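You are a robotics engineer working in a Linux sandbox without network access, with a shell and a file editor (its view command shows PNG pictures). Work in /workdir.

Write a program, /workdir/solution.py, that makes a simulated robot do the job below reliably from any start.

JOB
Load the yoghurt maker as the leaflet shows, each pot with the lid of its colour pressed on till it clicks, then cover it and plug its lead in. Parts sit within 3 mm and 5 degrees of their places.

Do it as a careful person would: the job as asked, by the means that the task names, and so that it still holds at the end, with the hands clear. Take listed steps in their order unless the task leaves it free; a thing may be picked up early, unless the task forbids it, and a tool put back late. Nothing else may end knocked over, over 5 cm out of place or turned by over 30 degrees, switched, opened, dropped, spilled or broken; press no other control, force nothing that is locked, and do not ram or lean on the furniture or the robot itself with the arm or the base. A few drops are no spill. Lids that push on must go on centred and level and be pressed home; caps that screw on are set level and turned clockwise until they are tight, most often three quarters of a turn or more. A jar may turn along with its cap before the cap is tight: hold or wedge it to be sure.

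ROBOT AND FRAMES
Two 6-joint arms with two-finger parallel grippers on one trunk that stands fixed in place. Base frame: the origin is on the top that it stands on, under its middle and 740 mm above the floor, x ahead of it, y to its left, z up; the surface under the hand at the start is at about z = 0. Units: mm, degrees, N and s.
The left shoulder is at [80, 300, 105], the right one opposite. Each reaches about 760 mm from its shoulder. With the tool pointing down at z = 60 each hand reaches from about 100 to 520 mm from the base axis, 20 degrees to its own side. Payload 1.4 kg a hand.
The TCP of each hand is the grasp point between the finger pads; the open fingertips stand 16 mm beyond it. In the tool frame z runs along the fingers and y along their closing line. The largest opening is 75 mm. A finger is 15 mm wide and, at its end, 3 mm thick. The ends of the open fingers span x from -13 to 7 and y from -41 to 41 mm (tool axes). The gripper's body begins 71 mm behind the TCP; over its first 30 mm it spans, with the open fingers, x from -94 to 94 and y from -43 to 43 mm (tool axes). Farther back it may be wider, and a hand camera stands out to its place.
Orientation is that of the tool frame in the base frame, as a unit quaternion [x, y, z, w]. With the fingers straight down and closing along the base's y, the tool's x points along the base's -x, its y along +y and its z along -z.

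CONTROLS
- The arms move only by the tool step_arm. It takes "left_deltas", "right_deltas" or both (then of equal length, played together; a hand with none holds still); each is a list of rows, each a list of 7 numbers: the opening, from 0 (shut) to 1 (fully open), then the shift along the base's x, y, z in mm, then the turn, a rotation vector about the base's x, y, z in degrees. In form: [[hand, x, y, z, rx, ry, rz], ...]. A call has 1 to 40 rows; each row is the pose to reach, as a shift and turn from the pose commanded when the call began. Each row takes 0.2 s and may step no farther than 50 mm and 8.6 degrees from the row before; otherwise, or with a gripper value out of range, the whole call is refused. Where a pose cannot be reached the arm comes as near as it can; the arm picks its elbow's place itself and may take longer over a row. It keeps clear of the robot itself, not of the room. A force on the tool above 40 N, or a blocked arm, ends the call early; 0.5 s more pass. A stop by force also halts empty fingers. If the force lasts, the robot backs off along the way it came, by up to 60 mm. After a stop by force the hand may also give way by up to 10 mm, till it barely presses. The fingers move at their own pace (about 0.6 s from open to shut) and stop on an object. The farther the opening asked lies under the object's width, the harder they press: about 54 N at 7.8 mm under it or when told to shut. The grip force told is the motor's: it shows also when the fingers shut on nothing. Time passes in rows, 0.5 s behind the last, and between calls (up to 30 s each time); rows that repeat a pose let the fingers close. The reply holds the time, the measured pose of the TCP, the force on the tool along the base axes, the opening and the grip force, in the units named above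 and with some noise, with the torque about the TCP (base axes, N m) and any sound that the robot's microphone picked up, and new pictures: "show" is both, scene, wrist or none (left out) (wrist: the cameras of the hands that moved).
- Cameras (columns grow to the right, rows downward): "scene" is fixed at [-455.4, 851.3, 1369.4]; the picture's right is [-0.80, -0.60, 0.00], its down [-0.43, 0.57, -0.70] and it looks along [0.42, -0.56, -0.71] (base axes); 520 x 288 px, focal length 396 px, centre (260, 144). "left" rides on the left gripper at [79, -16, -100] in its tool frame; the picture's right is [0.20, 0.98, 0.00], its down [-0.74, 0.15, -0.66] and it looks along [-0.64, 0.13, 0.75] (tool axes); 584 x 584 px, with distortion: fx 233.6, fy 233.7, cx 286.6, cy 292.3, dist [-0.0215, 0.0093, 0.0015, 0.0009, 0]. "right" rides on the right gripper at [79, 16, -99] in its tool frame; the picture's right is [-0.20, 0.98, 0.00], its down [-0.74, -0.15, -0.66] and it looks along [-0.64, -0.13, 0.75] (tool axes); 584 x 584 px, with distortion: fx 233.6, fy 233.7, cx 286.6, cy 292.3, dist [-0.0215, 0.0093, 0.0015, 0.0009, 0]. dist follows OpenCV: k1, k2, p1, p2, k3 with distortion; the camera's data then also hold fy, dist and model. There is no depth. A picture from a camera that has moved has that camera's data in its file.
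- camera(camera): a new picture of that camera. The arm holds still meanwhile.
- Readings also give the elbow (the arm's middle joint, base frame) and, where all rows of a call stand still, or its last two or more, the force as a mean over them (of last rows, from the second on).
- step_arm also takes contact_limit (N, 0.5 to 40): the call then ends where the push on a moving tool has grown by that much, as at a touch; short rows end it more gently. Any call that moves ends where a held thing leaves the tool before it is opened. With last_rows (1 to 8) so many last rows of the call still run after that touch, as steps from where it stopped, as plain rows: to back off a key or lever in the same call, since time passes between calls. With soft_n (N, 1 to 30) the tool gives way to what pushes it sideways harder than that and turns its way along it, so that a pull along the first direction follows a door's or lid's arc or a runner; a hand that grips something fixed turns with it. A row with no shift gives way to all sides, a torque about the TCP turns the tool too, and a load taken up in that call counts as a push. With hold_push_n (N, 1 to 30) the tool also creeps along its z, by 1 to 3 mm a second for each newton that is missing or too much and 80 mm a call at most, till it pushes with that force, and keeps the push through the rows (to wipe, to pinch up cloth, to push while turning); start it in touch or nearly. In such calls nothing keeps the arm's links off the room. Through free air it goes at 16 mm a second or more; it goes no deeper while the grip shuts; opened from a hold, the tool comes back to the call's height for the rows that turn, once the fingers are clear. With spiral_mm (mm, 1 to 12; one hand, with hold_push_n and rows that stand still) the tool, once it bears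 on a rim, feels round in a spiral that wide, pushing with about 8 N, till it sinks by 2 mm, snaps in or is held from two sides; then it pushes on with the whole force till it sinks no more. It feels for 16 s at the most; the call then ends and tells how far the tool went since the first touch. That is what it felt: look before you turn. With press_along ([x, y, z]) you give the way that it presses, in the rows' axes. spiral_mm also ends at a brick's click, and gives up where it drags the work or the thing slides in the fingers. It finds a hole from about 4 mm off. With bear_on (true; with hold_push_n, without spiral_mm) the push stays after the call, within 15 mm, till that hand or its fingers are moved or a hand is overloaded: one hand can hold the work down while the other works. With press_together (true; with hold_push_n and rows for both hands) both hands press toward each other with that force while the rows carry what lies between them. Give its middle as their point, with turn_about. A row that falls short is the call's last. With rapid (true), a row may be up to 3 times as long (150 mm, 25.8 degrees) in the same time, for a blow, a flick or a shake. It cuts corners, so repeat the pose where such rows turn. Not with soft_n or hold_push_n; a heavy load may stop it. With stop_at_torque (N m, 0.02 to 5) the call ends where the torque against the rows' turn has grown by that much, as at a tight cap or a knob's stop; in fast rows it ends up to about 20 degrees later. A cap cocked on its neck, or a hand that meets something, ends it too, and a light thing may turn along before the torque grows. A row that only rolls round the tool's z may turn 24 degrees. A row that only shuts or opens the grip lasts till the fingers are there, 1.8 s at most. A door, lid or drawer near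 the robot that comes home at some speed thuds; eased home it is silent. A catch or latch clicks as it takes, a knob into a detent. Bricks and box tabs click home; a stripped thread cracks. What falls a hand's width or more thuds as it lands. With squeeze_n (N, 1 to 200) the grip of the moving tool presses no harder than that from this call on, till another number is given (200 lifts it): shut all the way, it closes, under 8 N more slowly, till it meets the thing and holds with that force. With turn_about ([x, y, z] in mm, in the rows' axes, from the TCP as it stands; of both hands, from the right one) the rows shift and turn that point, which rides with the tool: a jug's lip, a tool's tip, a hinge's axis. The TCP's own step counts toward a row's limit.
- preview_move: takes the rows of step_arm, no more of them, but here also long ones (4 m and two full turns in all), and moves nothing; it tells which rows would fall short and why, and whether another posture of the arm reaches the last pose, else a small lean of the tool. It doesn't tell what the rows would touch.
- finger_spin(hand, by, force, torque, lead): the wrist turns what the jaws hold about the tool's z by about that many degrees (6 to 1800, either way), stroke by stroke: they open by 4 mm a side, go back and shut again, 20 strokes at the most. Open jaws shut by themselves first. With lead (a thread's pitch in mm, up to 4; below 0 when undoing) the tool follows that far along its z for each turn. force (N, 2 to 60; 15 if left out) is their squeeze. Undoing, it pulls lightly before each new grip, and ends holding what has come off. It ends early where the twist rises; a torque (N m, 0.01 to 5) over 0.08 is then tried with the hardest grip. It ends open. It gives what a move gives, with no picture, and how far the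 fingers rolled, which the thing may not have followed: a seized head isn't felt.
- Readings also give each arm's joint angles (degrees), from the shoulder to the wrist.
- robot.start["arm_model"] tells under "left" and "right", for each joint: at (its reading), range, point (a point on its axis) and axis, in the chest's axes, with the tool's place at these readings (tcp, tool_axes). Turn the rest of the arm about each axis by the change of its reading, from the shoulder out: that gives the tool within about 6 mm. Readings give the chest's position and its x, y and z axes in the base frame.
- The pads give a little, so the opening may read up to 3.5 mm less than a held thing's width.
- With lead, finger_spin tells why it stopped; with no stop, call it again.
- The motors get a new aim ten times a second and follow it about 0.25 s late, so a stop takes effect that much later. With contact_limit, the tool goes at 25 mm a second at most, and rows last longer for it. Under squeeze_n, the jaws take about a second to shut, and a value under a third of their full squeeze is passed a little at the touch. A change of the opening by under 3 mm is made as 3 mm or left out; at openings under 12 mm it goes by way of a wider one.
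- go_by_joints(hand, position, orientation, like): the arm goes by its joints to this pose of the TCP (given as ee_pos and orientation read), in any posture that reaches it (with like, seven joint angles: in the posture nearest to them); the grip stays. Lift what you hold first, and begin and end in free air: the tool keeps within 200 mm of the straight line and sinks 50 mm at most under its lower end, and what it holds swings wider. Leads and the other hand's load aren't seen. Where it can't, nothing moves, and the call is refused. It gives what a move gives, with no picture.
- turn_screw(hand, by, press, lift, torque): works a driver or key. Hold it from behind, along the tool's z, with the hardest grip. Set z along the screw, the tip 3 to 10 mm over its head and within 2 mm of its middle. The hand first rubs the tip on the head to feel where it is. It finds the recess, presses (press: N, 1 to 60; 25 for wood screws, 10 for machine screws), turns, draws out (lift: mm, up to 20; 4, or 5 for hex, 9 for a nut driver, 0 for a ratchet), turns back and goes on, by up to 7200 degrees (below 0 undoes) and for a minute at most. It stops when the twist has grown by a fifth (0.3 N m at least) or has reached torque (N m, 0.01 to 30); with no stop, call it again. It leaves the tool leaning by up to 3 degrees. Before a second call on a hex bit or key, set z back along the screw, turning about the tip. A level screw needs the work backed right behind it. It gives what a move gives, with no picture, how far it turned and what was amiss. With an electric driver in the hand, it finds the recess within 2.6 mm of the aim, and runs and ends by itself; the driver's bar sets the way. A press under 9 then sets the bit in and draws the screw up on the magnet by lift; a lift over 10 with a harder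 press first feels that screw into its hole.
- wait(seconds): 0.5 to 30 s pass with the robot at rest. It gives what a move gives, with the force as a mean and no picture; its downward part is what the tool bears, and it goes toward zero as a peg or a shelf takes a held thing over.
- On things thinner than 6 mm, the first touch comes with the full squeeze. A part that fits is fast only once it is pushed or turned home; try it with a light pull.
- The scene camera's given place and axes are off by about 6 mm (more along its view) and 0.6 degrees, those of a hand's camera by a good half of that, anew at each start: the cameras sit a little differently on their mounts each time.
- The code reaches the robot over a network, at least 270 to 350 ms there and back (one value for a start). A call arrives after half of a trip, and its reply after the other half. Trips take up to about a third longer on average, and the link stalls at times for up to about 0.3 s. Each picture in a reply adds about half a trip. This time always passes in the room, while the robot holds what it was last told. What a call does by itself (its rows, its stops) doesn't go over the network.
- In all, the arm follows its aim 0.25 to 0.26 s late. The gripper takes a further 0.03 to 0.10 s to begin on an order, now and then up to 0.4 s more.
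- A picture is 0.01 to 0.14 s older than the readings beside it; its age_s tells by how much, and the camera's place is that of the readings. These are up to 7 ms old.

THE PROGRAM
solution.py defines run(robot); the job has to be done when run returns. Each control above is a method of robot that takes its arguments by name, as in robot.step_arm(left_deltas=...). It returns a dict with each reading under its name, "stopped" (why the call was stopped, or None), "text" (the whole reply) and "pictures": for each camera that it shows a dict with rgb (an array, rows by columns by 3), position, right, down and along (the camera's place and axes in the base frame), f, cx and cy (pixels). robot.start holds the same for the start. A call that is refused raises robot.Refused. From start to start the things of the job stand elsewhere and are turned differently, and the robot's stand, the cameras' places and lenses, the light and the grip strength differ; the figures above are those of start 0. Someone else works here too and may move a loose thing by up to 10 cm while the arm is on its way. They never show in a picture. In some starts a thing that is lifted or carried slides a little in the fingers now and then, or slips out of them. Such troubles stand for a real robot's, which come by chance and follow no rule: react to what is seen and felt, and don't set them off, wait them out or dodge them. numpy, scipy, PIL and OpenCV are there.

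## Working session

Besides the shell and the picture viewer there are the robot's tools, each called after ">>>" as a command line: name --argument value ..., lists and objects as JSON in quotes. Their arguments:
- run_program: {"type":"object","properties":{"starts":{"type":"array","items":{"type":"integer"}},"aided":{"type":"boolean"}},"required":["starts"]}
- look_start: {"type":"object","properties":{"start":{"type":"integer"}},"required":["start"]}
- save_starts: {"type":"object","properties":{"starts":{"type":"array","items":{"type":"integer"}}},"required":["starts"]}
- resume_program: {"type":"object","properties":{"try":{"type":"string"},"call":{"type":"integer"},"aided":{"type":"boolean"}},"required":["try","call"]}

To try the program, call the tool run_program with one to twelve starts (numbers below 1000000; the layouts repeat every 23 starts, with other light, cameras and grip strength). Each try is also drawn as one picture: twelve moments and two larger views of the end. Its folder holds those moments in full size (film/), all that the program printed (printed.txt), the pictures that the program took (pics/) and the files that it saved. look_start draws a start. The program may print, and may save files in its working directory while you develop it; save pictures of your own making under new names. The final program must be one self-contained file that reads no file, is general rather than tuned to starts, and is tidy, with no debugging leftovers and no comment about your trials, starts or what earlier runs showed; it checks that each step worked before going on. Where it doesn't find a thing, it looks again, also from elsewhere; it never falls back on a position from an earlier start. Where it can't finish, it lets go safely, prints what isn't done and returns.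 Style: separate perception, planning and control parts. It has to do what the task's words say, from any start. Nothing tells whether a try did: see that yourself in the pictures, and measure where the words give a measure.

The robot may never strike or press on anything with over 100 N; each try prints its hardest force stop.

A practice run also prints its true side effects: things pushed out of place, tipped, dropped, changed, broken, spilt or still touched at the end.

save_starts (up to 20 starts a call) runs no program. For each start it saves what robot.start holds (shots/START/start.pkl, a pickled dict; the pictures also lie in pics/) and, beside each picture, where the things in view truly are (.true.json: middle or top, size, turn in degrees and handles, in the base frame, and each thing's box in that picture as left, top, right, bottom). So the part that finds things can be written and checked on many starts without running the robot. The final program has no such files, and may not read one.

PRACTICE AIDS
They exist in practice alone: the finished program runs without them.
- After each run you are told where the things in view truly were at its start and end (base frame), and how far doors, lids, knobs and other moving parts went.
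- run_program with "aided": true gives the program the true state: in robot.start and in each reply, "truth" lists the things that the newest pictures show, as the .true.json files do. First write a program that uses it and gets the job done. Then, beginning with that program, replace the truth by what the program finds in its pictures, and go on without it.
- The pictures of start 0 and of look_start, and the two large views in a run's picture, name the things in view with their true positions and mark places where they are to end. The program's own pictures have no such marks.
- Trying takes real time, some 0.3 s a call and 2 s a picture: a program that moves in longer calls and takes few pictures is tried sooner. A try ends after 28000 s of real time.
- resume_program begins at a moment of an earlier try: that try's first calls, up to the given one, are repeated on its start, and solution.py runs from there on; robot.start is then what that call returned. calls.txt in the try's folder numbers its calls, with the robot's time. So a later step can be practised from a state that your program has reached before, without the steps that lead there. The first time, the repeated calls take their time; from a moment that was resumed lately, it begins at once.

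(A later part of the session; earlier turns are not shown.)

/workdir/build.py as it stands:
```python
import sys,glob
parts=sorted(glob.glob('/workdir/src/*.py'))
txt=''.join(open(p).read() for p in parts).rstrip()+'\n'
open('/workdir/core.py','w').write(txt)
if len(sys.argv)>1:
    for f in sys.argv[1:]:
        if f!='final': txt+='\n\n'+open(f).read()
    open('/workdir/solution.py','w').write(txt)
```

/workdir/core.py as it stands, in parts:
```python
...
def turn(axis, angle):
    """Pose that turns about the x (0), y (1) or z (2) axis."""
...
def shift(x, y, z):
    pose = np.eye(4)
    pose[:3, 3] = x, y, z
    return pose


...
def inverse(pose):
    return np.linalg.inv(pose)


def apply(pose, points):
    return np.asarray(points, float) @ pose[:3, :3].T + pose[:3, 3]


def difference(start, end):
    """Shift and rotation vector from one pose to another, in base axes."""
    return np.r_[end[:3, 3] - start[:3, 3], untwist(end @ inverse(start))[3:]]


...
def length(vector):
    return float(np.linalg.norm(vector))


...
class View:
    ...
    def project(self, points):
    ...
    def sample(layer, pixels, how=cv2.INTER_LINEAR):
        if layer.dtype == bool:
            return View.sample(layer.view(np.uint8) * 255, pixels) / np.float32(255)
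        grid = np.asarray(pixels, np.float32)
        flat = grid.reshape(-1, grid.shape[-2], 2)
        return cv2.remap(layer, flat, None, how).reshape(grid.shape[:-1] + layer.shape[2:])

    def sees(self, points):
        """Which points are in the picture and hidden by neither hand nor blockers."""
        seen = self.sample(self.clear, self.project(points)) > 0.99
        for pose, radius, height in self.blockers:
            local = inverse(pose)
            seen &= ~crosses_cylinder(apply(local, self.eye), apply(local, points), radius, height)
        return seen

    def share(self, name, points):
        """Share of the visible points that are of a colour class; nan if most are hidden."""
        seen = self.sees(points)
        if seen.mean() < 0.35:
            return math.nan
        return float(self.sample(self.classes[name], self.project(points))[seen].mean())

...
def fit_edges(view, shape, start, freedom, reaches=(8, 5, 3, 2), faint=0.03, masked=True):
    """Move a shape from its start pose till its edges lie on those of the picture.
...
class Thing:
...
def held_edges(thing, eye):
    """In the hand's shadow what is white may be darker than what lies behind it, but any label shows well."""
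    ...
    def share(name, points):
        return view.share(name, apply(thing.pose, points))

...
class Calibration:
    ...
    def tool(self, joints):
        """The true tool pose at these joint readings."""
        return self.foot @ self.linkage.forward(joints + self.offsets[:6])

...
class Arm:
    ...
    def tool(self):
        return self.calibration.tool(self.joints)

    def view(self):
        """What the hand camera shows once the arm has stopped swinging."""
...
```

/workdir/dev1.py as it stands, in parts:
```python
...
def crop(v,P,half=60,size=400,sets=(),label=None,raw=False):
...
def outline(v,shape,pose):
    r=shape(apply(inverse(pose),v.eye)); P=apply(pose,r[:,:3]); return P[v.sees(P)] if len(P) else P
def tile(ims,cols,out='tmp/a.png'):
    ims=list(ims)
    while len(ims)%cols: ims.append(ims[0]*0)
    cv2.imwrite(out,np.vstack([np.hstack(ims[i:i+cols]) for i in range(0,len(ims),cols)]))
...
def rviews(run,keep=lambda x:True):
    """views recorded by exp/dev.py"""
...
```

View /workdir/tmp/a.png

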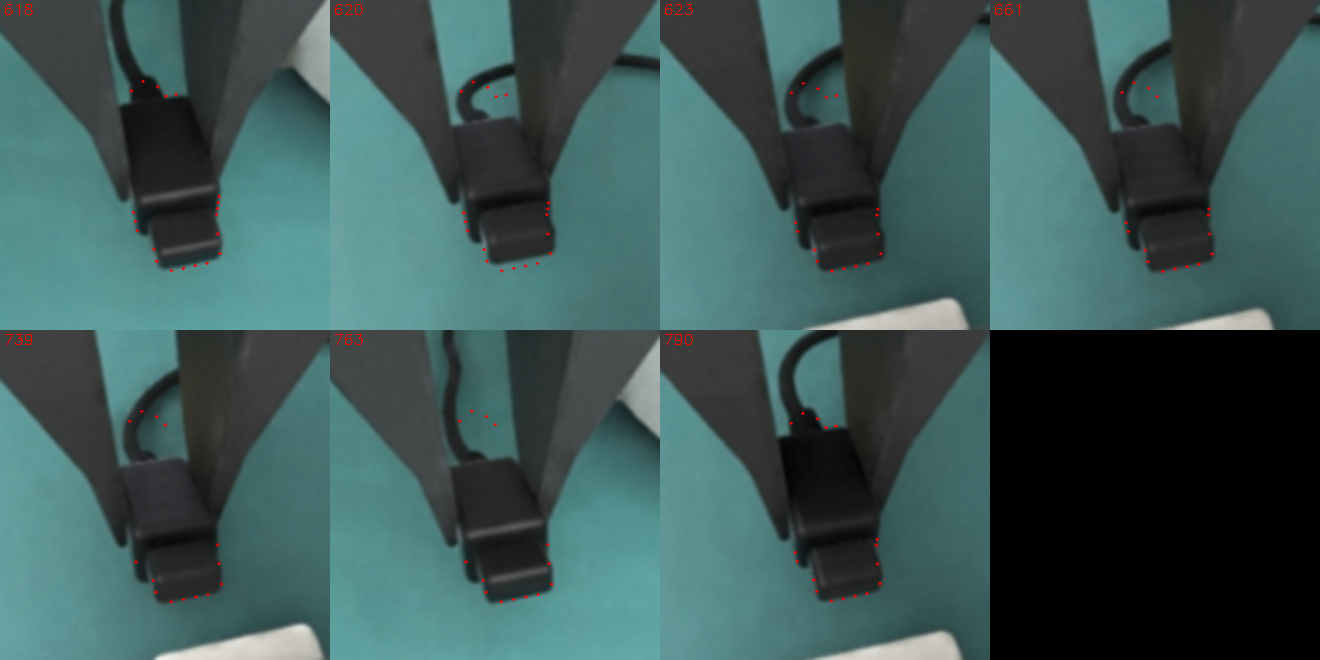

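```bash
cd /workdir && grep -n "def held_edges" -A22 src/40*; grep -n "def plug_edges" -A22 src/40*; cat > tmp/g6.py <<'EOF'
from dev1 import *
import core
for run in sorted(glob.glob('runs/06[89]_*'))+sorted(glob.glob('runs/056_*')):
    R=rviews(run[5:],lambda x:x['load'] and x['load']['kind']=='plug')
    out=[]
    for n,v in list(R.items())[:4]:
        ld=v.load; P=v.tool@ld.pose
        ins=v.share('dark',apply(P,[(-13,y,16) for y in (-6,-3,0,3,6)])); nose=v.share('dark',apply(P,[(x,y,8) for y in (-4,0,4) for x in (33,35)]))
        outs=v.share('dark',apply(P,[(-20,y,16) for y in (-9,-8,-7,7,8,9)]))
        out.append(f'{ins:.1f}/{outs:.1f}/{nose:.1f}')
    print(run[5:],*out)
EOF
./py tmp/g6.py
```

```text
82:def held_edges(thing, eye):
83-    """In the hand's shadow what is white may be darker than what lies behind it, but any label shows well."""
84-    if thing.kind == "pot":
85-        tone = np.array(TONES[thing.colour])
86-        return np.vstack([arc(21.5, FILL_LEVEL, ANY, eye, -1, count=32), arc(27.3, 44.1, -tone, eye, 1),
87-                          arc(27.3, 23.8, tone, eye, 1), arc(23.1, 2.5, ANY, eye, 1, count=16)])
88-    rows = thing.edges(eye)
89-    if thing.colour == "white":
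90-        rows[:, 6:] = ANY
91-    return rows
92-
93-
94-def maker_edges(eye):
95-    rows = [arc(114.7, 51.3, ANY, eye, -1, count=90)]
96-    for well in WELLS:
97-        rows += [arc(29.7, DECK, ANY, eye, 1, well, 30), arc(28.2, 41.2, ANY, eye, -1, well, 30)]
98-    return np.vstack(rows)
99-
100-
101-def knob_edges(eye):
102-    return np.vstack([arc(14.0, 83.8, ANY, eye, -1, count=32), flanks(15.7, 69.5, 82.5, ANY, eye, 6),
103-                      arc(11.7, 60.3, (-0.6, 0, -0.6), eye, 1, count=32)])
104-
140:def plug_edges(eye):
141-    return box_outline(PLUG_BOXES, (0, -0.5, -0.5), eye, 2.5)
142-
143-
144-def boss_edges(eye):
145-    """The outline of the socket's boss where it stands out against the table."""
146-    rows = box_outline([((105, -16.7, 8.7), (132.4, 16.7, 35.3))], TONES["white"], eye, 1.5)
147-    return rows[~crosses_cylinder(eye, eye + 2 * (rows[:, :3] - eye), RADIUS["maker"] + 1.5, HEIGHT["maker"] + 1)]
148-
149-
150-def stack_edges(parts, eye):
151-    """The edges of things that stand together in the maker's frame and hide each other."""
152-    every = []
153-    for part in parts:
154-        rows = part.edges(apply(inverse(part.pose), eye))
155-        rows[:, :3], rows[:, 3:6] = apply(part.pose, rows[:, :3]), rows[:, 3:6] @ part.pose[:3, :3].T
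156-        for other in parts:
157-            if other is not part and other.kind in ("pot", "lid"):
158-                rows = rows[~crosses_cylinder(eye - other.place, rows[:, :3] - other.place,
159-                                              RADIUS[other.kind], HEIGHT[other.kind])]
160-        every.append(rows)
161-    return np.vstack(every)
162-
068_start100 0.7/nan/0.0 0.6/nan/0.0 0.6/nan/0.0
068_start101 1.0/nan/0.0 0.9/nan/0.0 0.9/nan/0.0
068_start102 0.8/nan/0.0 0.7/nan/0.0 0.8/nan/0.0
068_start103 1.0/nan/0.0 0.9/nan/0.0 0.9/nan/0.0
068_start104 1.0/nan/0.0 1.0/nan/0.0 1.0/nan/0.0
068_start105 1.0/nan/0.0 0.8/nan/0.0 0.7/nan/0.0
068_start106 1.0/nan/0.0 1.0/nan/0.0 1.0/nan/0.0
068_start107 1.0/nan/0.0 0.9/nan/0.0 0.9/nan/0.0
068_start108 0.8/nan/0.0 0.7/nan/0.0 0.7/nan/0.0
068_start109 0.4/nan/0.0 0.5/nan/0.0 0.5/nan/0.0
069_start110 0.7/nan/0.0 0.6/nan/0.0 0.6/nan/0.0
069_start111 0.9/nan/0.0 0.1/nan/0.0 0.0/nan/0.0 0.0/nan/0.0
069_start112 0.5/nan/0.0 0.5/nan/0.0 0.6/nan/0.0
069_start113 1.0/nan/0.0 1.0/nan/0.0 1.0/nan/0.0
069_start114 1.0/nan/0.0 1.0/nan/0.0 1.0/nan/0.0
069_start115 1.0/nan/0.0 0.8/nan/0.0 1.0/nan/0.0
069_start116 0.4/nan/0.0 0.5/nan/0.0 0.5/nan/0.0
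069_start117
069_start118 1.0/nan/0.0 0.7/nan/0.0 1.0/nan/0.0
069_start119 0.9/nan/0.0 0.8/nan/0.0 0.9/nan/0.0
056_start47 1.0/nan/0.0 1.0/nan/0.0 0.9/nan/0.0
056_start49
056_start50 0.6/nan/0.0 0.5/nan/0.0 0.5/nan/0.0
056_start51 0.8/nan/0.0 1.0/nan/0.0 1.0/nan/0.0
056_start53 1.0/nan/0.0 0.8/nan/0.0 0.8/nan/0.0
056_start55 1.0/nan/0.0 0.9/nan/0.0 0.9/nan/0.0
056_start56
056_start57 1.0/nan/0.0 1.0/nan/0.0 1.0/nan/0.0
056_start61 1.0/nan/0.0 0.9/nan/0.0 0.9/nan/0.0
```

```bash
cd /workdir && cat > tmp/g6.py <<'EOF'
from dev1 import *
import core
def test(view,load):
    pivot = shift(*apply(inverse(load.pose), (0, 0, 11)))
    last = view.tool @ load.pose @ pivot
    def shape(eye): return held_edges(load, apply(pivot, eye)) - np.r_[pivot[:3, 3], np.zeros(6)]
    def fit_from(x, z, pitch, doubt, reaches): return fit_edges(view, shape, last @ shift(x, 0, z) @ turn(1, pitch), [doubt, 0.3, doubt, 0, .25 * doubt, 0], reaches)
    def merit(fit):
        change = difference(last, fit.pose); return fit.score * (1 - 0.02 * length(change[:3]) - 0.003 * length(change[3:]))
    fit = fit_from(0, 0, 0, 1.5, (4, 3, 2, 2))
    slid = max((fit_from(*s, 2.5, (7, 4, 3, 2, 2)) for s in product((-4, 0, 4), (-8, -4, 0, 4), (-21,-14, -7, 0, 7, 14,21))), key=merit)
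    rel=inverse(last)@slid.pose
    return f'{fit.share:.2f} {merit(fit):.0f}>{merit(slid):.0f}@{math.degrees(math.asin(rel[0,2])):.0f}'
for run in sorted(glob.glob('runs/06[89]_*'))+sorted(glob.glob('runs/056_*')):
    R=rviews(run[5:],lambda x:x['load'] and x['load']['kind']=='plug')
    print(run[5:],' | '.join(test(v,v.load) for v in list(R.values())[:4]))
EOF
./py tmp/g6.py
```

```text
068_start100 0.89 15>17@-0 | 0.84 13>16@0 | 0.84 13>15@-0
068_start101 0.94 14>15@-0 | 0.94 14>14@-0 | 0.94 14>15@-0
068_start102 0.89 14>16@-0 | 0.83 12>17@7 | 0.89 14>16@-0
068_start103 0.88 13>16@-0 | 0.88 13>14@7 | 0.88 13>14@-0
068_start104 0.88 13>15@7 | 0.88 13>15@-0 | 0.94 15>15@-0
068_start105 0.93 13>14@-0 | 0.94 14>14@-0 | 0.88 12>13@-0
068_start106 0.88 12>15@-0 | 0.94 14>16@-0 | 0.94 14>14@-0
068_start107 0.89 14>16@7 | 0.88 13>18@7 | 0.88 13>18@7
068_start108 0.85 14>18@-0 | 0.85 14>17@-0 | 0.85 14>17@-0
068_start109 0.74 10>13@-7 | 0.79 12>13@-7 | 0.74 10>13@-0
069_start110 0.89 14>16@-0 | 0.95 17>18@0 | 0.84 13>16@7
069_start111 0.84 13>16@-0 | 0.71 8>12@-21 | 0.69 7>12@-21 | 0.75 9>10@14
069_start112 0.83 12>16@-0 | 0.83 12>16@-0 | 0.83 12>16@-0
069_start113 0.94 14>14@-0 | 0.88 12>14@-0 | 0.88 12>14@-0
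069_start114 0.88 12>12@-0 | 0.80 10>11@-7 | 0.80 10>11@-0
069_start115 0.88 13>15@-0 | 0.88 13>15@7 | 0.88 13>14@7
069_start116 0.89 15>17@0 | 0.89 15>17@-0 | 0.89 15>15@0
069_start117 
069_start118 0.82 11>15@-0 | 0.82 11>15@-0 | 0.88 13>15@7
069_start119 0.94 15>13@-0 | 0.94 15>15@-0 | 0.94 15>15@-0
056_start47 0.94 14>13@-0 | 0.94 14>14@-0 | 0.88 12>14@-0
056_start49 
056_start50 0.89 15>18@-0 | 0.84 13>18@-0 | 0.84 13>18@-0
056_start51 0.95 17>15@-0 | 0.95 17>17@-0 | 0.95 17>17@-0
056_start53 0.89 14>15@-0 | 0.89 14>15@-0 | 0.88 13>16@-0
056_start55 0.93 13>14@-0 | 1.00 16>16@-0 | 0.80 10>11@14
056_start56 
056_start57 0.94 16>16@-0 | 0.94 16>16@-0 | 0.88 13>16@-0
056_start61 0.94 14>14@-0 | 0.94 14>14@-0 | 0.94 14>14@-0
```

```bash
cd /workdir && grep -n "PLUG_BOXES =" -A2 src/*; cat > tmp/g6.py <<'EOF'
from dev1 import *
def tail(view,load):
    xs=np.arange(0,-40,-1.)
    rows=apply(view.tool@load.pose,[[(x,y,16) for y in range(-8,9,2)] for x in xs])
    bare=(view.sample(view.classes['table'],view.project(rows))*view.sees(rows)).max(1)>.5
    return xs[np.argmax(bare)] if bare.any() else -99
for run in sorted(glob.glob('runs/06[89]_*'))+sorted(glob.glob('runs/05[26]_*')):
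    R=rviews(run[5:],lambda x:x['load'] and x['load']['kind']=='plug')
    print(run[5:],*[int(tail(v,v.load)) for v in list(R.values())],end=' | ')
EOF
./py tmp/g6.py
```

```text
src/40_shapes.py:14:PLUG_BOXES = [((-15.6, -9.4, 0.5), (15.6, 9.4, 15.6)), ((15, -6.8, 4.5), (26.8, 6.8, 11.5)),
src/40_shapes.py-15-              ((-27, -3.5, 5), (-15, 3.5, 11))]
src/40_shapes.py-16-
068_start100 -13 -12 -12 | 068_start101 -15 -14 -14 | 068_start102 -14 -13 -13 | 068_start103 -15 -14 -14 | 068_start104 -15 -15 -15 | 068_start105 -15 -14 -14 | 068_start106 -15 -14 -14 | 068_start107 -16 -13 -13 | 068_start108 -13 -13 -13 | 068_start109 -8 -10 -11 | 069_start110 -13 -12 -12 | 069_start111 -14 -8 -6 -6 -5 -6 -6 -5 -4 -4 -4 -3 -14 -14 -14 | 069_start112 -12 -12 -13 | 069_start113 -16 -15 -15 | 069_start114 -16 -14 -14 | 069_start115 -15 -14 -14 | 069_start116 -11 -12 -12 | 069_start117 | 069_start118 -15 -13 -14 | 069_start119 -14 -14 -14 | 052_start46 -13 -12 -12 | 052_start48 -14 -13 -13 | 052_start52 -13 -12 -12 | 052_start53 | 052_start54 -14 -14 -14 | 052_start58 -15 -14 -15 | 052_start59 -16 -14 -14 | 052_start60 -15 -14 -14 | 052_start67 | 056_start47 -14 -14 -14 | 056_start49 | 056_start50 -12 -12 -12 | 056_start51 -13 -14 -14 | 056_start53 -14 -13 -14 | 056_start55 -15 -14 -14 | 056_start56 | 056_start57 -14 -14 -14 | 056_start61 -15 -14 -14 | 
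```

```bash
cd /workdir && cat > tmp/g6.py <<'EOF'
from dev1 import *
def tail(view,load):
    xs=np.arange(0,-32,-.5)
    rows=apply(view.tool@load.pose,[[(x,y,15.6) for y in range(-7,8,2)] for x in xs])
    green=(view.sample(view.image,view.project(rows))[...,1]*view.sees(rows)).max(1)
    return xs[np.argmax(green>(green[0]+green.max())/2)]
for run in sorted(glob.glob('runs/06[89]_*'))+sorted(glob.glob('runs/05[26]_*')):
    R=rviews(run[5:],lambda x:x['load'] and x['load']['kind']=='plug')
    print(run[5:],*[float(tail(v,v.load)) for v in list(R.values())],end=' | ')
EOF
./py tmp/g6.py
```

```text
068_start100 -14.5 -13.5 -14.0 | 068_start101 -16.5 -15.0 -15.0 | 068_start102 -15.0 -15.0 -15.0 | 068_start103 -16.5 -15.5 -15.5 | 068_start104 -16.5 -16.0 -15.5 | 068_start105 -17.0 -15.0 -15.0 | 068_start106 -16.5 -15.5 -15.5 | 068_start107 -17.5 -15.5 -16.0 | 068_start108 -15.0 -14.5 -14.5 | 068_start109 -9.0 -11.0 -11.0 | 069_start110 -14.0 -14.0 -14.0 | 069_start111 -15.5 -8.5 -7.0 -7.5 -7.0 -6.5 -6.5 -6.0 -6.5 -5.0 -7.0 -4.5 -15.5 -15.5 -15.5 | 069_start112 -14.0 -14.0 -14.5 | 069_start113 -17.0 -15.5 -15.5 | 069_start114 -17.5 -16.0 -15.5 | 069_start115 -16.5 -15.5 -16.0 | 069_start116 -13.0 -13.5 -13.5 | 069_start117 | 069_start118 -16.0 -14.5 -15.0 | 069_start119 -15.5 -15.0 -15.5 | 052_start46 -14.0 -13.5 -13.0 | 052_start48 -15.0 -14.5 -14.5 | 052_start52 -15.0 -14.0 -14.0 | 052_start53 | 052_start54 -15.5 -15.0 -15.0 | 052_start58 -16.0 -15.5 -15.5 | 052_start59 -17.5 -15.5 -15.0 | 052_start60 -16.0 -15.5 -15.5 | 052_start67 | 056_start47 -15.5 -15.0 -15.0 | 056_start49 | 056_start50 -14.5 -14.0 -14.0 | 056_start51 -15.0 -15.0 -15.5 | 056_start53 -15.5 -14.5 -15.0 | 056_start55 -17.0 -15.0 -15.0 | 056_start56 | 056_start57 -16.0 -15.0 -15.5 | 056_start61 -15.5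 -15.5 -15.5 | 
```

```bash
cd /workdir && cat > tmp/g5.py <<'EOF'
from dev1 import *
ims=[]
for run in ('068_start109','069_start116','052_start46','068_start100'):
  R=rviews(run,lambda x:x['load'] and x['load']['kind']=='plug')
  for n,v in list(R.items())[:2]:
    ld=v.load; P=v.tool@ld.pose
    ims.append(crop(v,apply(P,[0,0,8]),60,300,[(outline(v,partial(held_edges,ld),P),(0,0,255))],run[-3:]+' '+str(n)))
tile(ims,4)
EOF
./py tmp/g5.py; W=150 ./trc 068_start109 600 650 | grep -vE "drift| maker |socket T" | sed -E 's/^([0-9]+) [0-9]+s/\1/; s/ False//; s/ +/ /g' | tail -22
```

```text
603 confirm plug True [ 269.7 -122.3 0.4] 0.92/44 None
609 sink 0.15 off [0.3 0.2] F [0.1 0.5 0.5]
613 load [-1.1 0.1 11.3] pitch 0.06 lean 0.36 [ 267.7 -122.1 37.3] 0.74/14 0.74/14 w 19.0 None
615 load [-0.9 0.2 11.8] pitch 0.07 lean 1.72 [ 349.3 -117.7 41.4] 0.79/15 0.79/15 w 19.0 ([ 356., -114., 34.]), 97)
618 load [-0.8 0.3 12.1] pitch 0.08 lean 1.91 [ 348.5 -133.6 30.4] 0.74/14 0.74/14 w 19.0 ([ 355., -129., 23.]), 97)
623 sink -0.32 off [-0.1 0.1] F [0.1 1.3 1.6]
624 bear 1 [ 1.1 12.1 0.8 -0.3 -0.1 0.4] [-1.2 -0.1 -0.2]
625 bear 3 [ 0.8 7.4 1.1 -1.1 0.1 0.1] [-1.3 2.9 0.5]
626 bear 6 [-0.2 4.4 -0.8 -0.5 0. -0.4] [0.9 8.5 1.6]
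627 bear 6 [-0.5 3.6 0.6 -0. 0. -0.5] [-0.5 9.2 5. ]
628 bear 6 [-0.6 3.3 1.7 0.1 -0.1 -0.5] [-0.3 10.3 8.1]
629 bear 9 [-0.5 2.7 1.1 0.4 -0. -0.6] [-0.5 12.3 8. ]
630 bear 12 [-0.3 1.7 0.8 0.7 0.1 -1. ] [-1.9 15.9 8.1]
631 bear 15 [-0.2 -1.8 -0. 0.3 0.4 -1.2] [-1. 15.5 6.2]
632 bear 18 [-0.8 -3.5 -0.1 1. 0.2 -1.5] [-1.4 21. 9.7]
633 bear 21 [-1.4 -5.9 -1.5 1. 0.4 -2.1] [-3.7 23. 11. ]
634 bear 24 [-2. -7.5 -2.4 1.1 0.6 -2.3] [-1.5 27.9 15.4]
635 bear 27 [ -2.1 -10.3 -3.3 1.4 1. -2.5] [-3.7 26.9 13.9]
636 ! heard: snap
636 bear 30 [ -2.1 -12.6 -3.8 1.8 1.1 -2.4] [-0.7 29.7 13.3] True
637 bear 0 [-0.8 -3.8 -1.6 2.9 0.6 -1.5] [-0.7 1.6 0.3] True
641 admit True 0.70/35 [-1. 0.6 0.2] ([ 355., -152., 14.]), 93)
```

View /workdir/tmp/a.png

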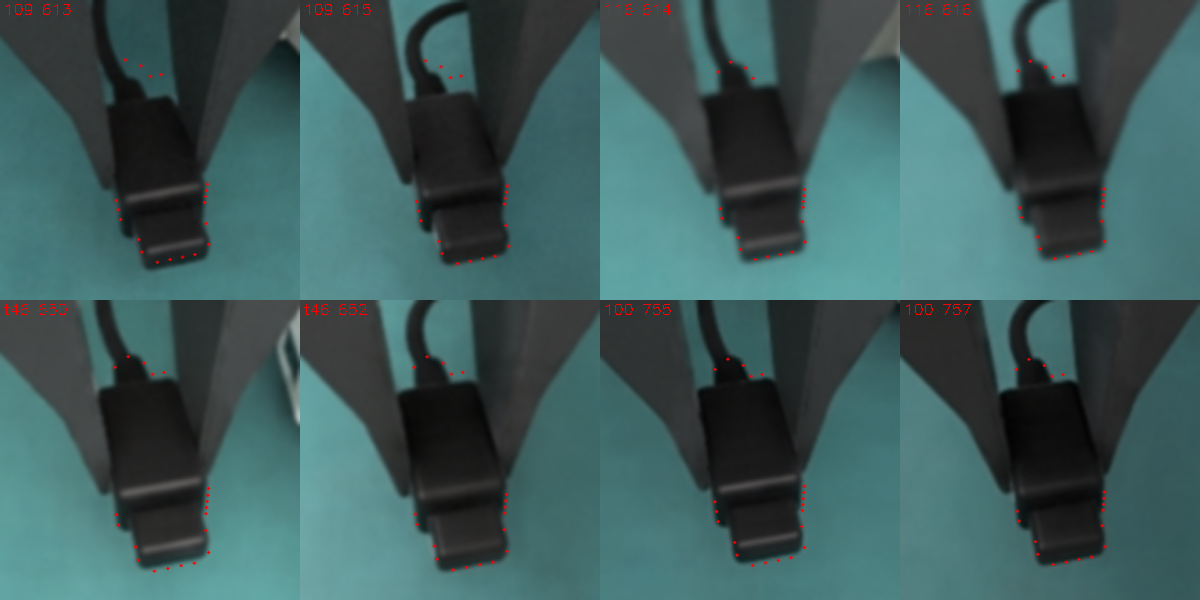

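```bash
cd /workdir && sed -n 1,81p src/40*; sed -n 105,139p src/40*; sed -n '/^def fit_edges/,$p' src/30*; cat > tmp/g7.py <<'EOF'
from dev1 import *
R=rviews('069_start117',lambda x:160<x['n']<185)
ims=[]
for n,v in R.items():
    t=[t for t in v.truth if t['name'].startswith('damson') and t['tilt']>60]
    P=np.array([348,-566,27.])
    if v.sees(P[None])[0] : ims.append(crop(v,P,int(14000/length(v.eye-P)),320,label=f'{n} {length(v.eye-P):.0f}'))
    if t: print(n,t[0])
tile(ims[:8],4)
EOF
./py tmp/g7.py | head -2 | cut -c1-400
```

```text
# =============================================================================
# Perception: the shapes of the things
# =============================================================================

# A thing's frame lies in the middle of its foot. The maker's x points to its socket, the plug's to its nose.
RADIUS = {"pot": 27.3, "lid": 28.0, "maker": 115.0, "cover": 107.0, "plug": 24.0}
HEIGHT = {"pot": 64.0, "lid": 16.0, "maker": 52.0, "cover": 84.0, "plug": 16.0}
MIDDLE = {"pot": 58.0, "lid": 8.0, "maker": 44.0, "cover": 75.0, "plug": 8.0}
WELLS = np.vstack([np.zeros(3), 72 * unit(np.arange(6) * 60.0)])
WELL_FLOOR, DECK, FILL_LEVEL, LID_SEAT, COVER_TOP = 24.0, 44.0, 58.0, 76.5, 60.0
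PLUG_SEAT = standing((149.0, 0.0, 16.0), 180)
PLUG_NOSE = 11.0
PLUG_BOXES = [((-15.6, -9.4, 0.5), (15.6, 9.4, 15.6)), ((15, -6.8, 4.5), (26.8, 6.8, 11.5)),
              ((-27, -3.5, 5), (-15, 3.5, 11))]


@dataclass(eq=False)
class Thing:
    kind: str
    colour: str
    pose: np.ndarray
    error: float = 10.0     # how far its place may be off
    support: float = 0.0    # how much the pictures vouch for it
    upturned: bool = False

    @property
    def place(self):
        return self.pose[:3, 3]

    @property
    def name(self):
        return f"{self.colour} {self.kind}" if self.kind in ("pot", "lid") else self.kind

    @property
    def blocker(self):
        """The cylinder that it hides things behind."""
        if self.kind == "cover":
            return raised(self.pose, COVER_TOP), 16.0, 24.0
        return self.pose, RADIUS[self.kind], HEIGHT[self.kind]

    @property
    def solids(self):
        """Upright cylinders (x, y, radius, top) that fill it out."""
        parts = {"maker": [(0, 0, 115, 48), (117, 0, 20, 36), (0, 85, 45, 42)],
                 "cover": [(0, 0, 107, 52), (0, 0, 85, 61), (0, 0, 16, 84)], "plug": [(0, 0, 14, 16)]}
        return [(*apply(self.pose, (x, y, 0))[:2], radius, self.place[2] + top)
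                for x, y, radius, top in parts.get(self.kind, [(0, 0, RADIUS[self.kind], HEIGHT[self.kind])])]

    def edges(self, eye):
        """Samples of its edges that show from an eye in its own frame."""
        if self.kind in ("pot", "lid"):
            return (pot_edges if self.kind == "pot" else lid_edges)(eye, self.colour)
        return {"maker": maker_edges, "cover": cover_edges, "plug": plug_edges}[self.kind](eye)


def flanks(radius, foot, top, tone, eye, count=4):
    """The two upright outlines of a cylinder."""
    half = math.degrees(math.acos(min(1.0, radius / length(eye[:2]))))
    left, right = radius * unit(bearing(eye) - half), radius * unit(bearing(eye) + half)
    return np.vstack([edge(left + top * UP, left + foot * UP, tone, count),
                      edge(right + foot * UP, right + top * UP, tone, count)])


def lid_edges(eye, colour):
    tone = TONES[colour]
    return np.vstack([arc(27.6, 14.7, tone, eye, -1), arc(27.6, 0.5, tone, eye, 1)])


def pot_edges(eye, colour):
    """The yoghurt's surface and the label. A white label is faint, so the yoghurt's foot stands in for it."""
    tone = np.array(TONES[colour])
    rows = [arc(21.5, FILL_LEVEL, TONES["white"], eye, -1), flanks(27.3, 23.8, 44.1, tone, eye)]
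    if colour != "white":
        return np.vstack(rows + [arc(27.3, 44.1, -tone, eye, 1), arc(27.3, 23.8, tone, eye, 1)])
    rows.append(arc(21.5, FILL_LEVEL, LIGHT, eye, 1, count=24))
    if eye[2] > 1.8 * length(eye[:2]):
        return np.vstack(rows + [arc(27.3, 23.8, tone, eye, 1)])
    return np.vstack(rows + [arc(23.1, 2.5, tone, eye, 1), flanks(25.1, 7, 21, tone, eye, 3)])



def cover_edges(eye):
    return np.vstack([knob_edges(eye), arc(107.0, 0.5, (0, -0.5, -0.5), eye, 1, count=40)])


def crosses_box(eye, points, low, high):
    """Which sight lines through the points meet a box, before or behind them."""
    ray = points - eye
    ray = np.where(np.abs(ray) < 1e-9, 1e-9, ray)
    one, other = (low - eye) / ray, (high - eye) / ray
    return np.minimum(one, other).max(1) < np.maximum(one, other).min(1)


def box_outline(boxes, tone, eye, spacing):
    """The outline of a group of boxes, each given by two opposite corners."""
    rows = [np.zeros((0, 9))]
    for (low, high), axis, out_i, out_j in product(boxes, range(3), (-1, 1), (-1, 1)):
        i, j = (axis + 1) % 3, (axis + 2) % 3
        start = np.array(low, float)
        start[i], start[j] = (high if out_i > 0 else low)[i], (high if out_j > 0 else low)[j]
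        end = start.copy()
        end[axis] = high[axis]
        faces_i, faces_j = (eye - start)[i] * out_i > 0, (eye - start)[j] * out_j > 0
        if faces_i == faces_j:
            continue
        if (out_i * out_j > 0) != faces_i:
            start, end = end, start
        part = edge(start, end, tone, max(1, int(length(end - start) / spacing) - 1))
        for other in boxes:
            if other != (low, high):
                part = part[~crosses_box(eye, part[:, :3], np.subtract(other[0], 0.7), np.add(other[1], 0.7))]
        rows.append(part)
    return np.vstack(rows)


def fit_edges(view, shape, start, freedom, reaches=(8, 5, 3, 2), faint=0.03, masked=True):
    """Move a shape from its start pose till its edges lie on those of the picture.

    shape(eye) gives the edge samples seen from an eye in its own frame; freedom holds
    the expected errors of the start pose, as a shift and a turn in that frame.
    """
    freedom = np.maximum(np.asarray(freedom, float), 1e-3)
    x, nudges = np.zeros(6), np.eye(6) * 0.01
    for reach in reaches:
        pose = start @ twist(x)
        rows = shape(apply(inverse(pose), view.eye))
        if masked and len(rows):
            rows = rows[view.sees(apply(pose, rows[:, :3]))]
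        if len(rows) < 6:
            return Fit(start, 0.0, 0)
        points = rows[:, :3]
        pixels = view.project(apply(pose, points))
        along = view.project(apply(pose, points + 0.1 * rows[:, 3:6])) - pixels
        normals = along[:, ::-1] * [-1, 1] / np.maximum(np.linalg.norm(along, axis=1), 1e-9)[:, None]
        offsets, contrast = view.find_edges(pixels, normals, rows[:, 6:], reach)
        slopes = np.stack([((view.project(apply(start @ twist(x + nudge), points)) - pixels) * normals).sum(1)
                           for nudge in nudges], 1) / 0.01
        step, scale = np.zeros(6), max(0.5, reach / 4)
        for width in (4, 2, 1, 1):
            misses = offsets - slopes @ step
            weights = (contrast > faint) / (1 + (misses / (scale * width)) ** 2) / (2 * scale) ** 2
            information = slopes.T @ (slopes * weights[:, None]) + np.diag(freedom ** -2)
            step = np.linalg.solve(information, slopes.T @ (weights * offsets) - x / freedom ** 2)
        x = x + step
    tolerance = np.clip(PLAY * view.focal[0] / np.linalg.norm(apply(pose, points) - view.eye, axis=1), 0.8, 1.6)
    good = (contrast > faint) & (np.abs(offsets - slopes @ step) < tolerance)
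    return Fit(start @ twist(x), float(good.mean()), int(good.sum()))


def finger_edges(_eye):
    """The outline of the fully open fingers."""
    near, far, outer = [6.55, 37.5, 15.9], [-6.5, 37.5, 15.9], [6.55, 40, 15.9]
    bend, root, knee, hip = [-16.6, 37.5, 1.6], [-41.2, 37.5, -35.2], [9, 43.4, -14.2], [10.4, 52.7, -40]
    rows = np.vstack([edge(near, far, DARK, 3), edge(far, bend, DARK, 5), edge(bend, root, DARK, 9),
                      edge(knee, outer, DARK, 8), edge(hip, knee, DARK, 10), edge(outer, near, DARK, 1)])
    return np.vstack([rows, rows * [1, -1, 1, -1, 1, -1, 1, 1, 1]])


def measure_mount(views):
    """The camera's true place on the hand, from where the open fingers show in the pictures."""
    errors = []
    for view in views:
        fit = fit_edges(view, finger_edges, view.tool, [3.3, 3.3, 3.5, 0.35, 0.35, 0.35],
                        (16, 12, 8, 5, 3, 2), masked=False)
        if fit.share > 0.6:
            errors.append(untwist(inverse(fit.pose) @ view.camera @ inverse(views[0].mount)))
    if not errors:
        raise Trouble("the fingers are not to be seen in the hand camera")
    return twist(np.median(errors, 0)) @ views[0].mount

161 {'name': 'damson yoghurt pot', 'centre': [357.0, -561.0, 27.0], 'size': [54.0, 54.0, 64.0], 'yaw': -108.0, 'tilt': 90, 'foot_top_z': [-8.0, 63.0]}
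163 {'name': 'damson yoghurt pot', 'centre': [357.0, -561.0, 27.0], 'size': [54.0, 54.0, 64.0], 'yaw': -108.0, 'tilt': 90, 'foot_top_z': [-8.0, 63.0]}
```

View /workdir/tmp/a.png

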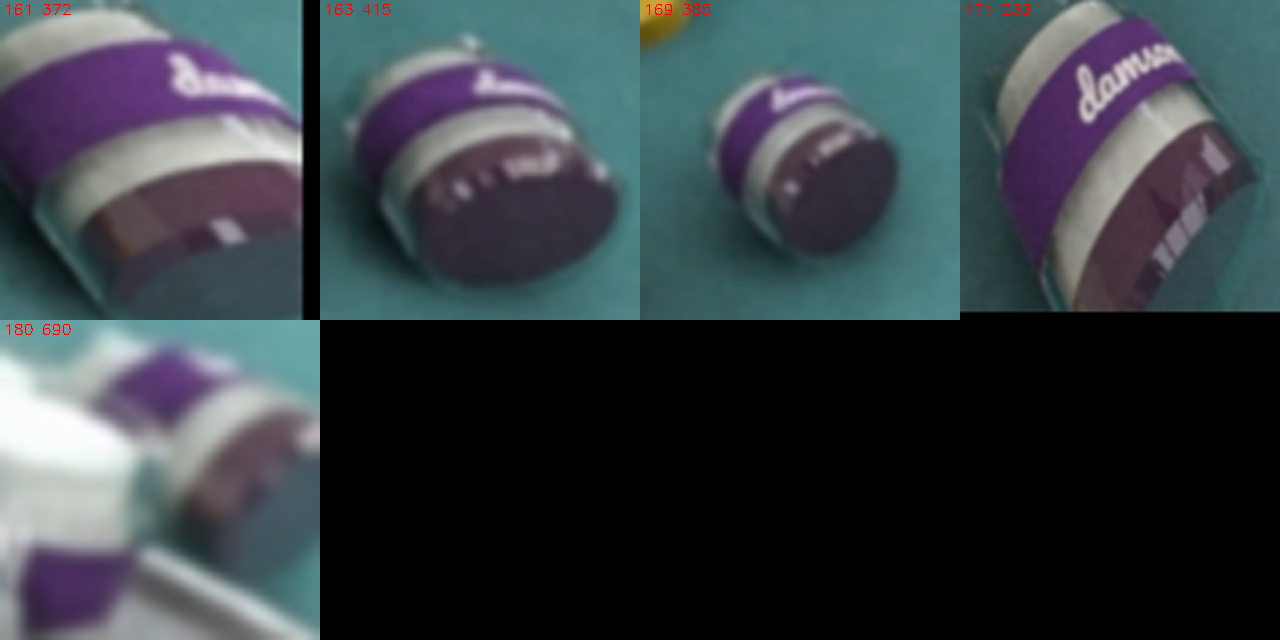

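```bash
cd /workdir && ls && wc -l src/* && cat mk && cat build.py
```

```text
ba0.py
build.py
core.py
dev0.py
dev1.py
exp
explib.py
kin0.py
mk
mont.py
pics
py
refine.py
runs
shots
solution.py
src
start0
tmp
trc
    22 src/10_head.py
   172 src/20_geometry.py
   224 src/30_view.py
   207 src/40_shapes.py
   206 src/45_find.py
    98 src/50_calibrate.py
   192 src/55_scene.py
   237 src/60_room.py
   231 src/65_plan.py
   150 src/70_control.py
   370 src/75_handle.py
   191 src/80_job.py
  2300 total
#!/bin/bash
# ./mk            -> dev build;  ./mk RUN FIRST LAST -> dev build that resumes at step FIRST
cd /workdir; python3 build.py exp/dev.py $EXTRA
if [ -n "$1" ]; then sed -i "s/^RESUME=None/RESUME=('$1',$2,${3:-99})/" solution.py; grep -m1 "STEP $2 " runs/$1/trace.txt; fi
import sys,glob
parts=sorted(glob.glob('/workdir/src/*.py'))
txt=''.join(open(p).read() for p in parts).rstrip()+'\n'
open('/workdir/core.py','w').write(txt)
if len(sys.argv)>1:
    for f in sys.argv[1:]:
        if f!='final': txt+='\n\n'+open(f).read()
    open('/workdir/solution.py','w').write(txt)
```

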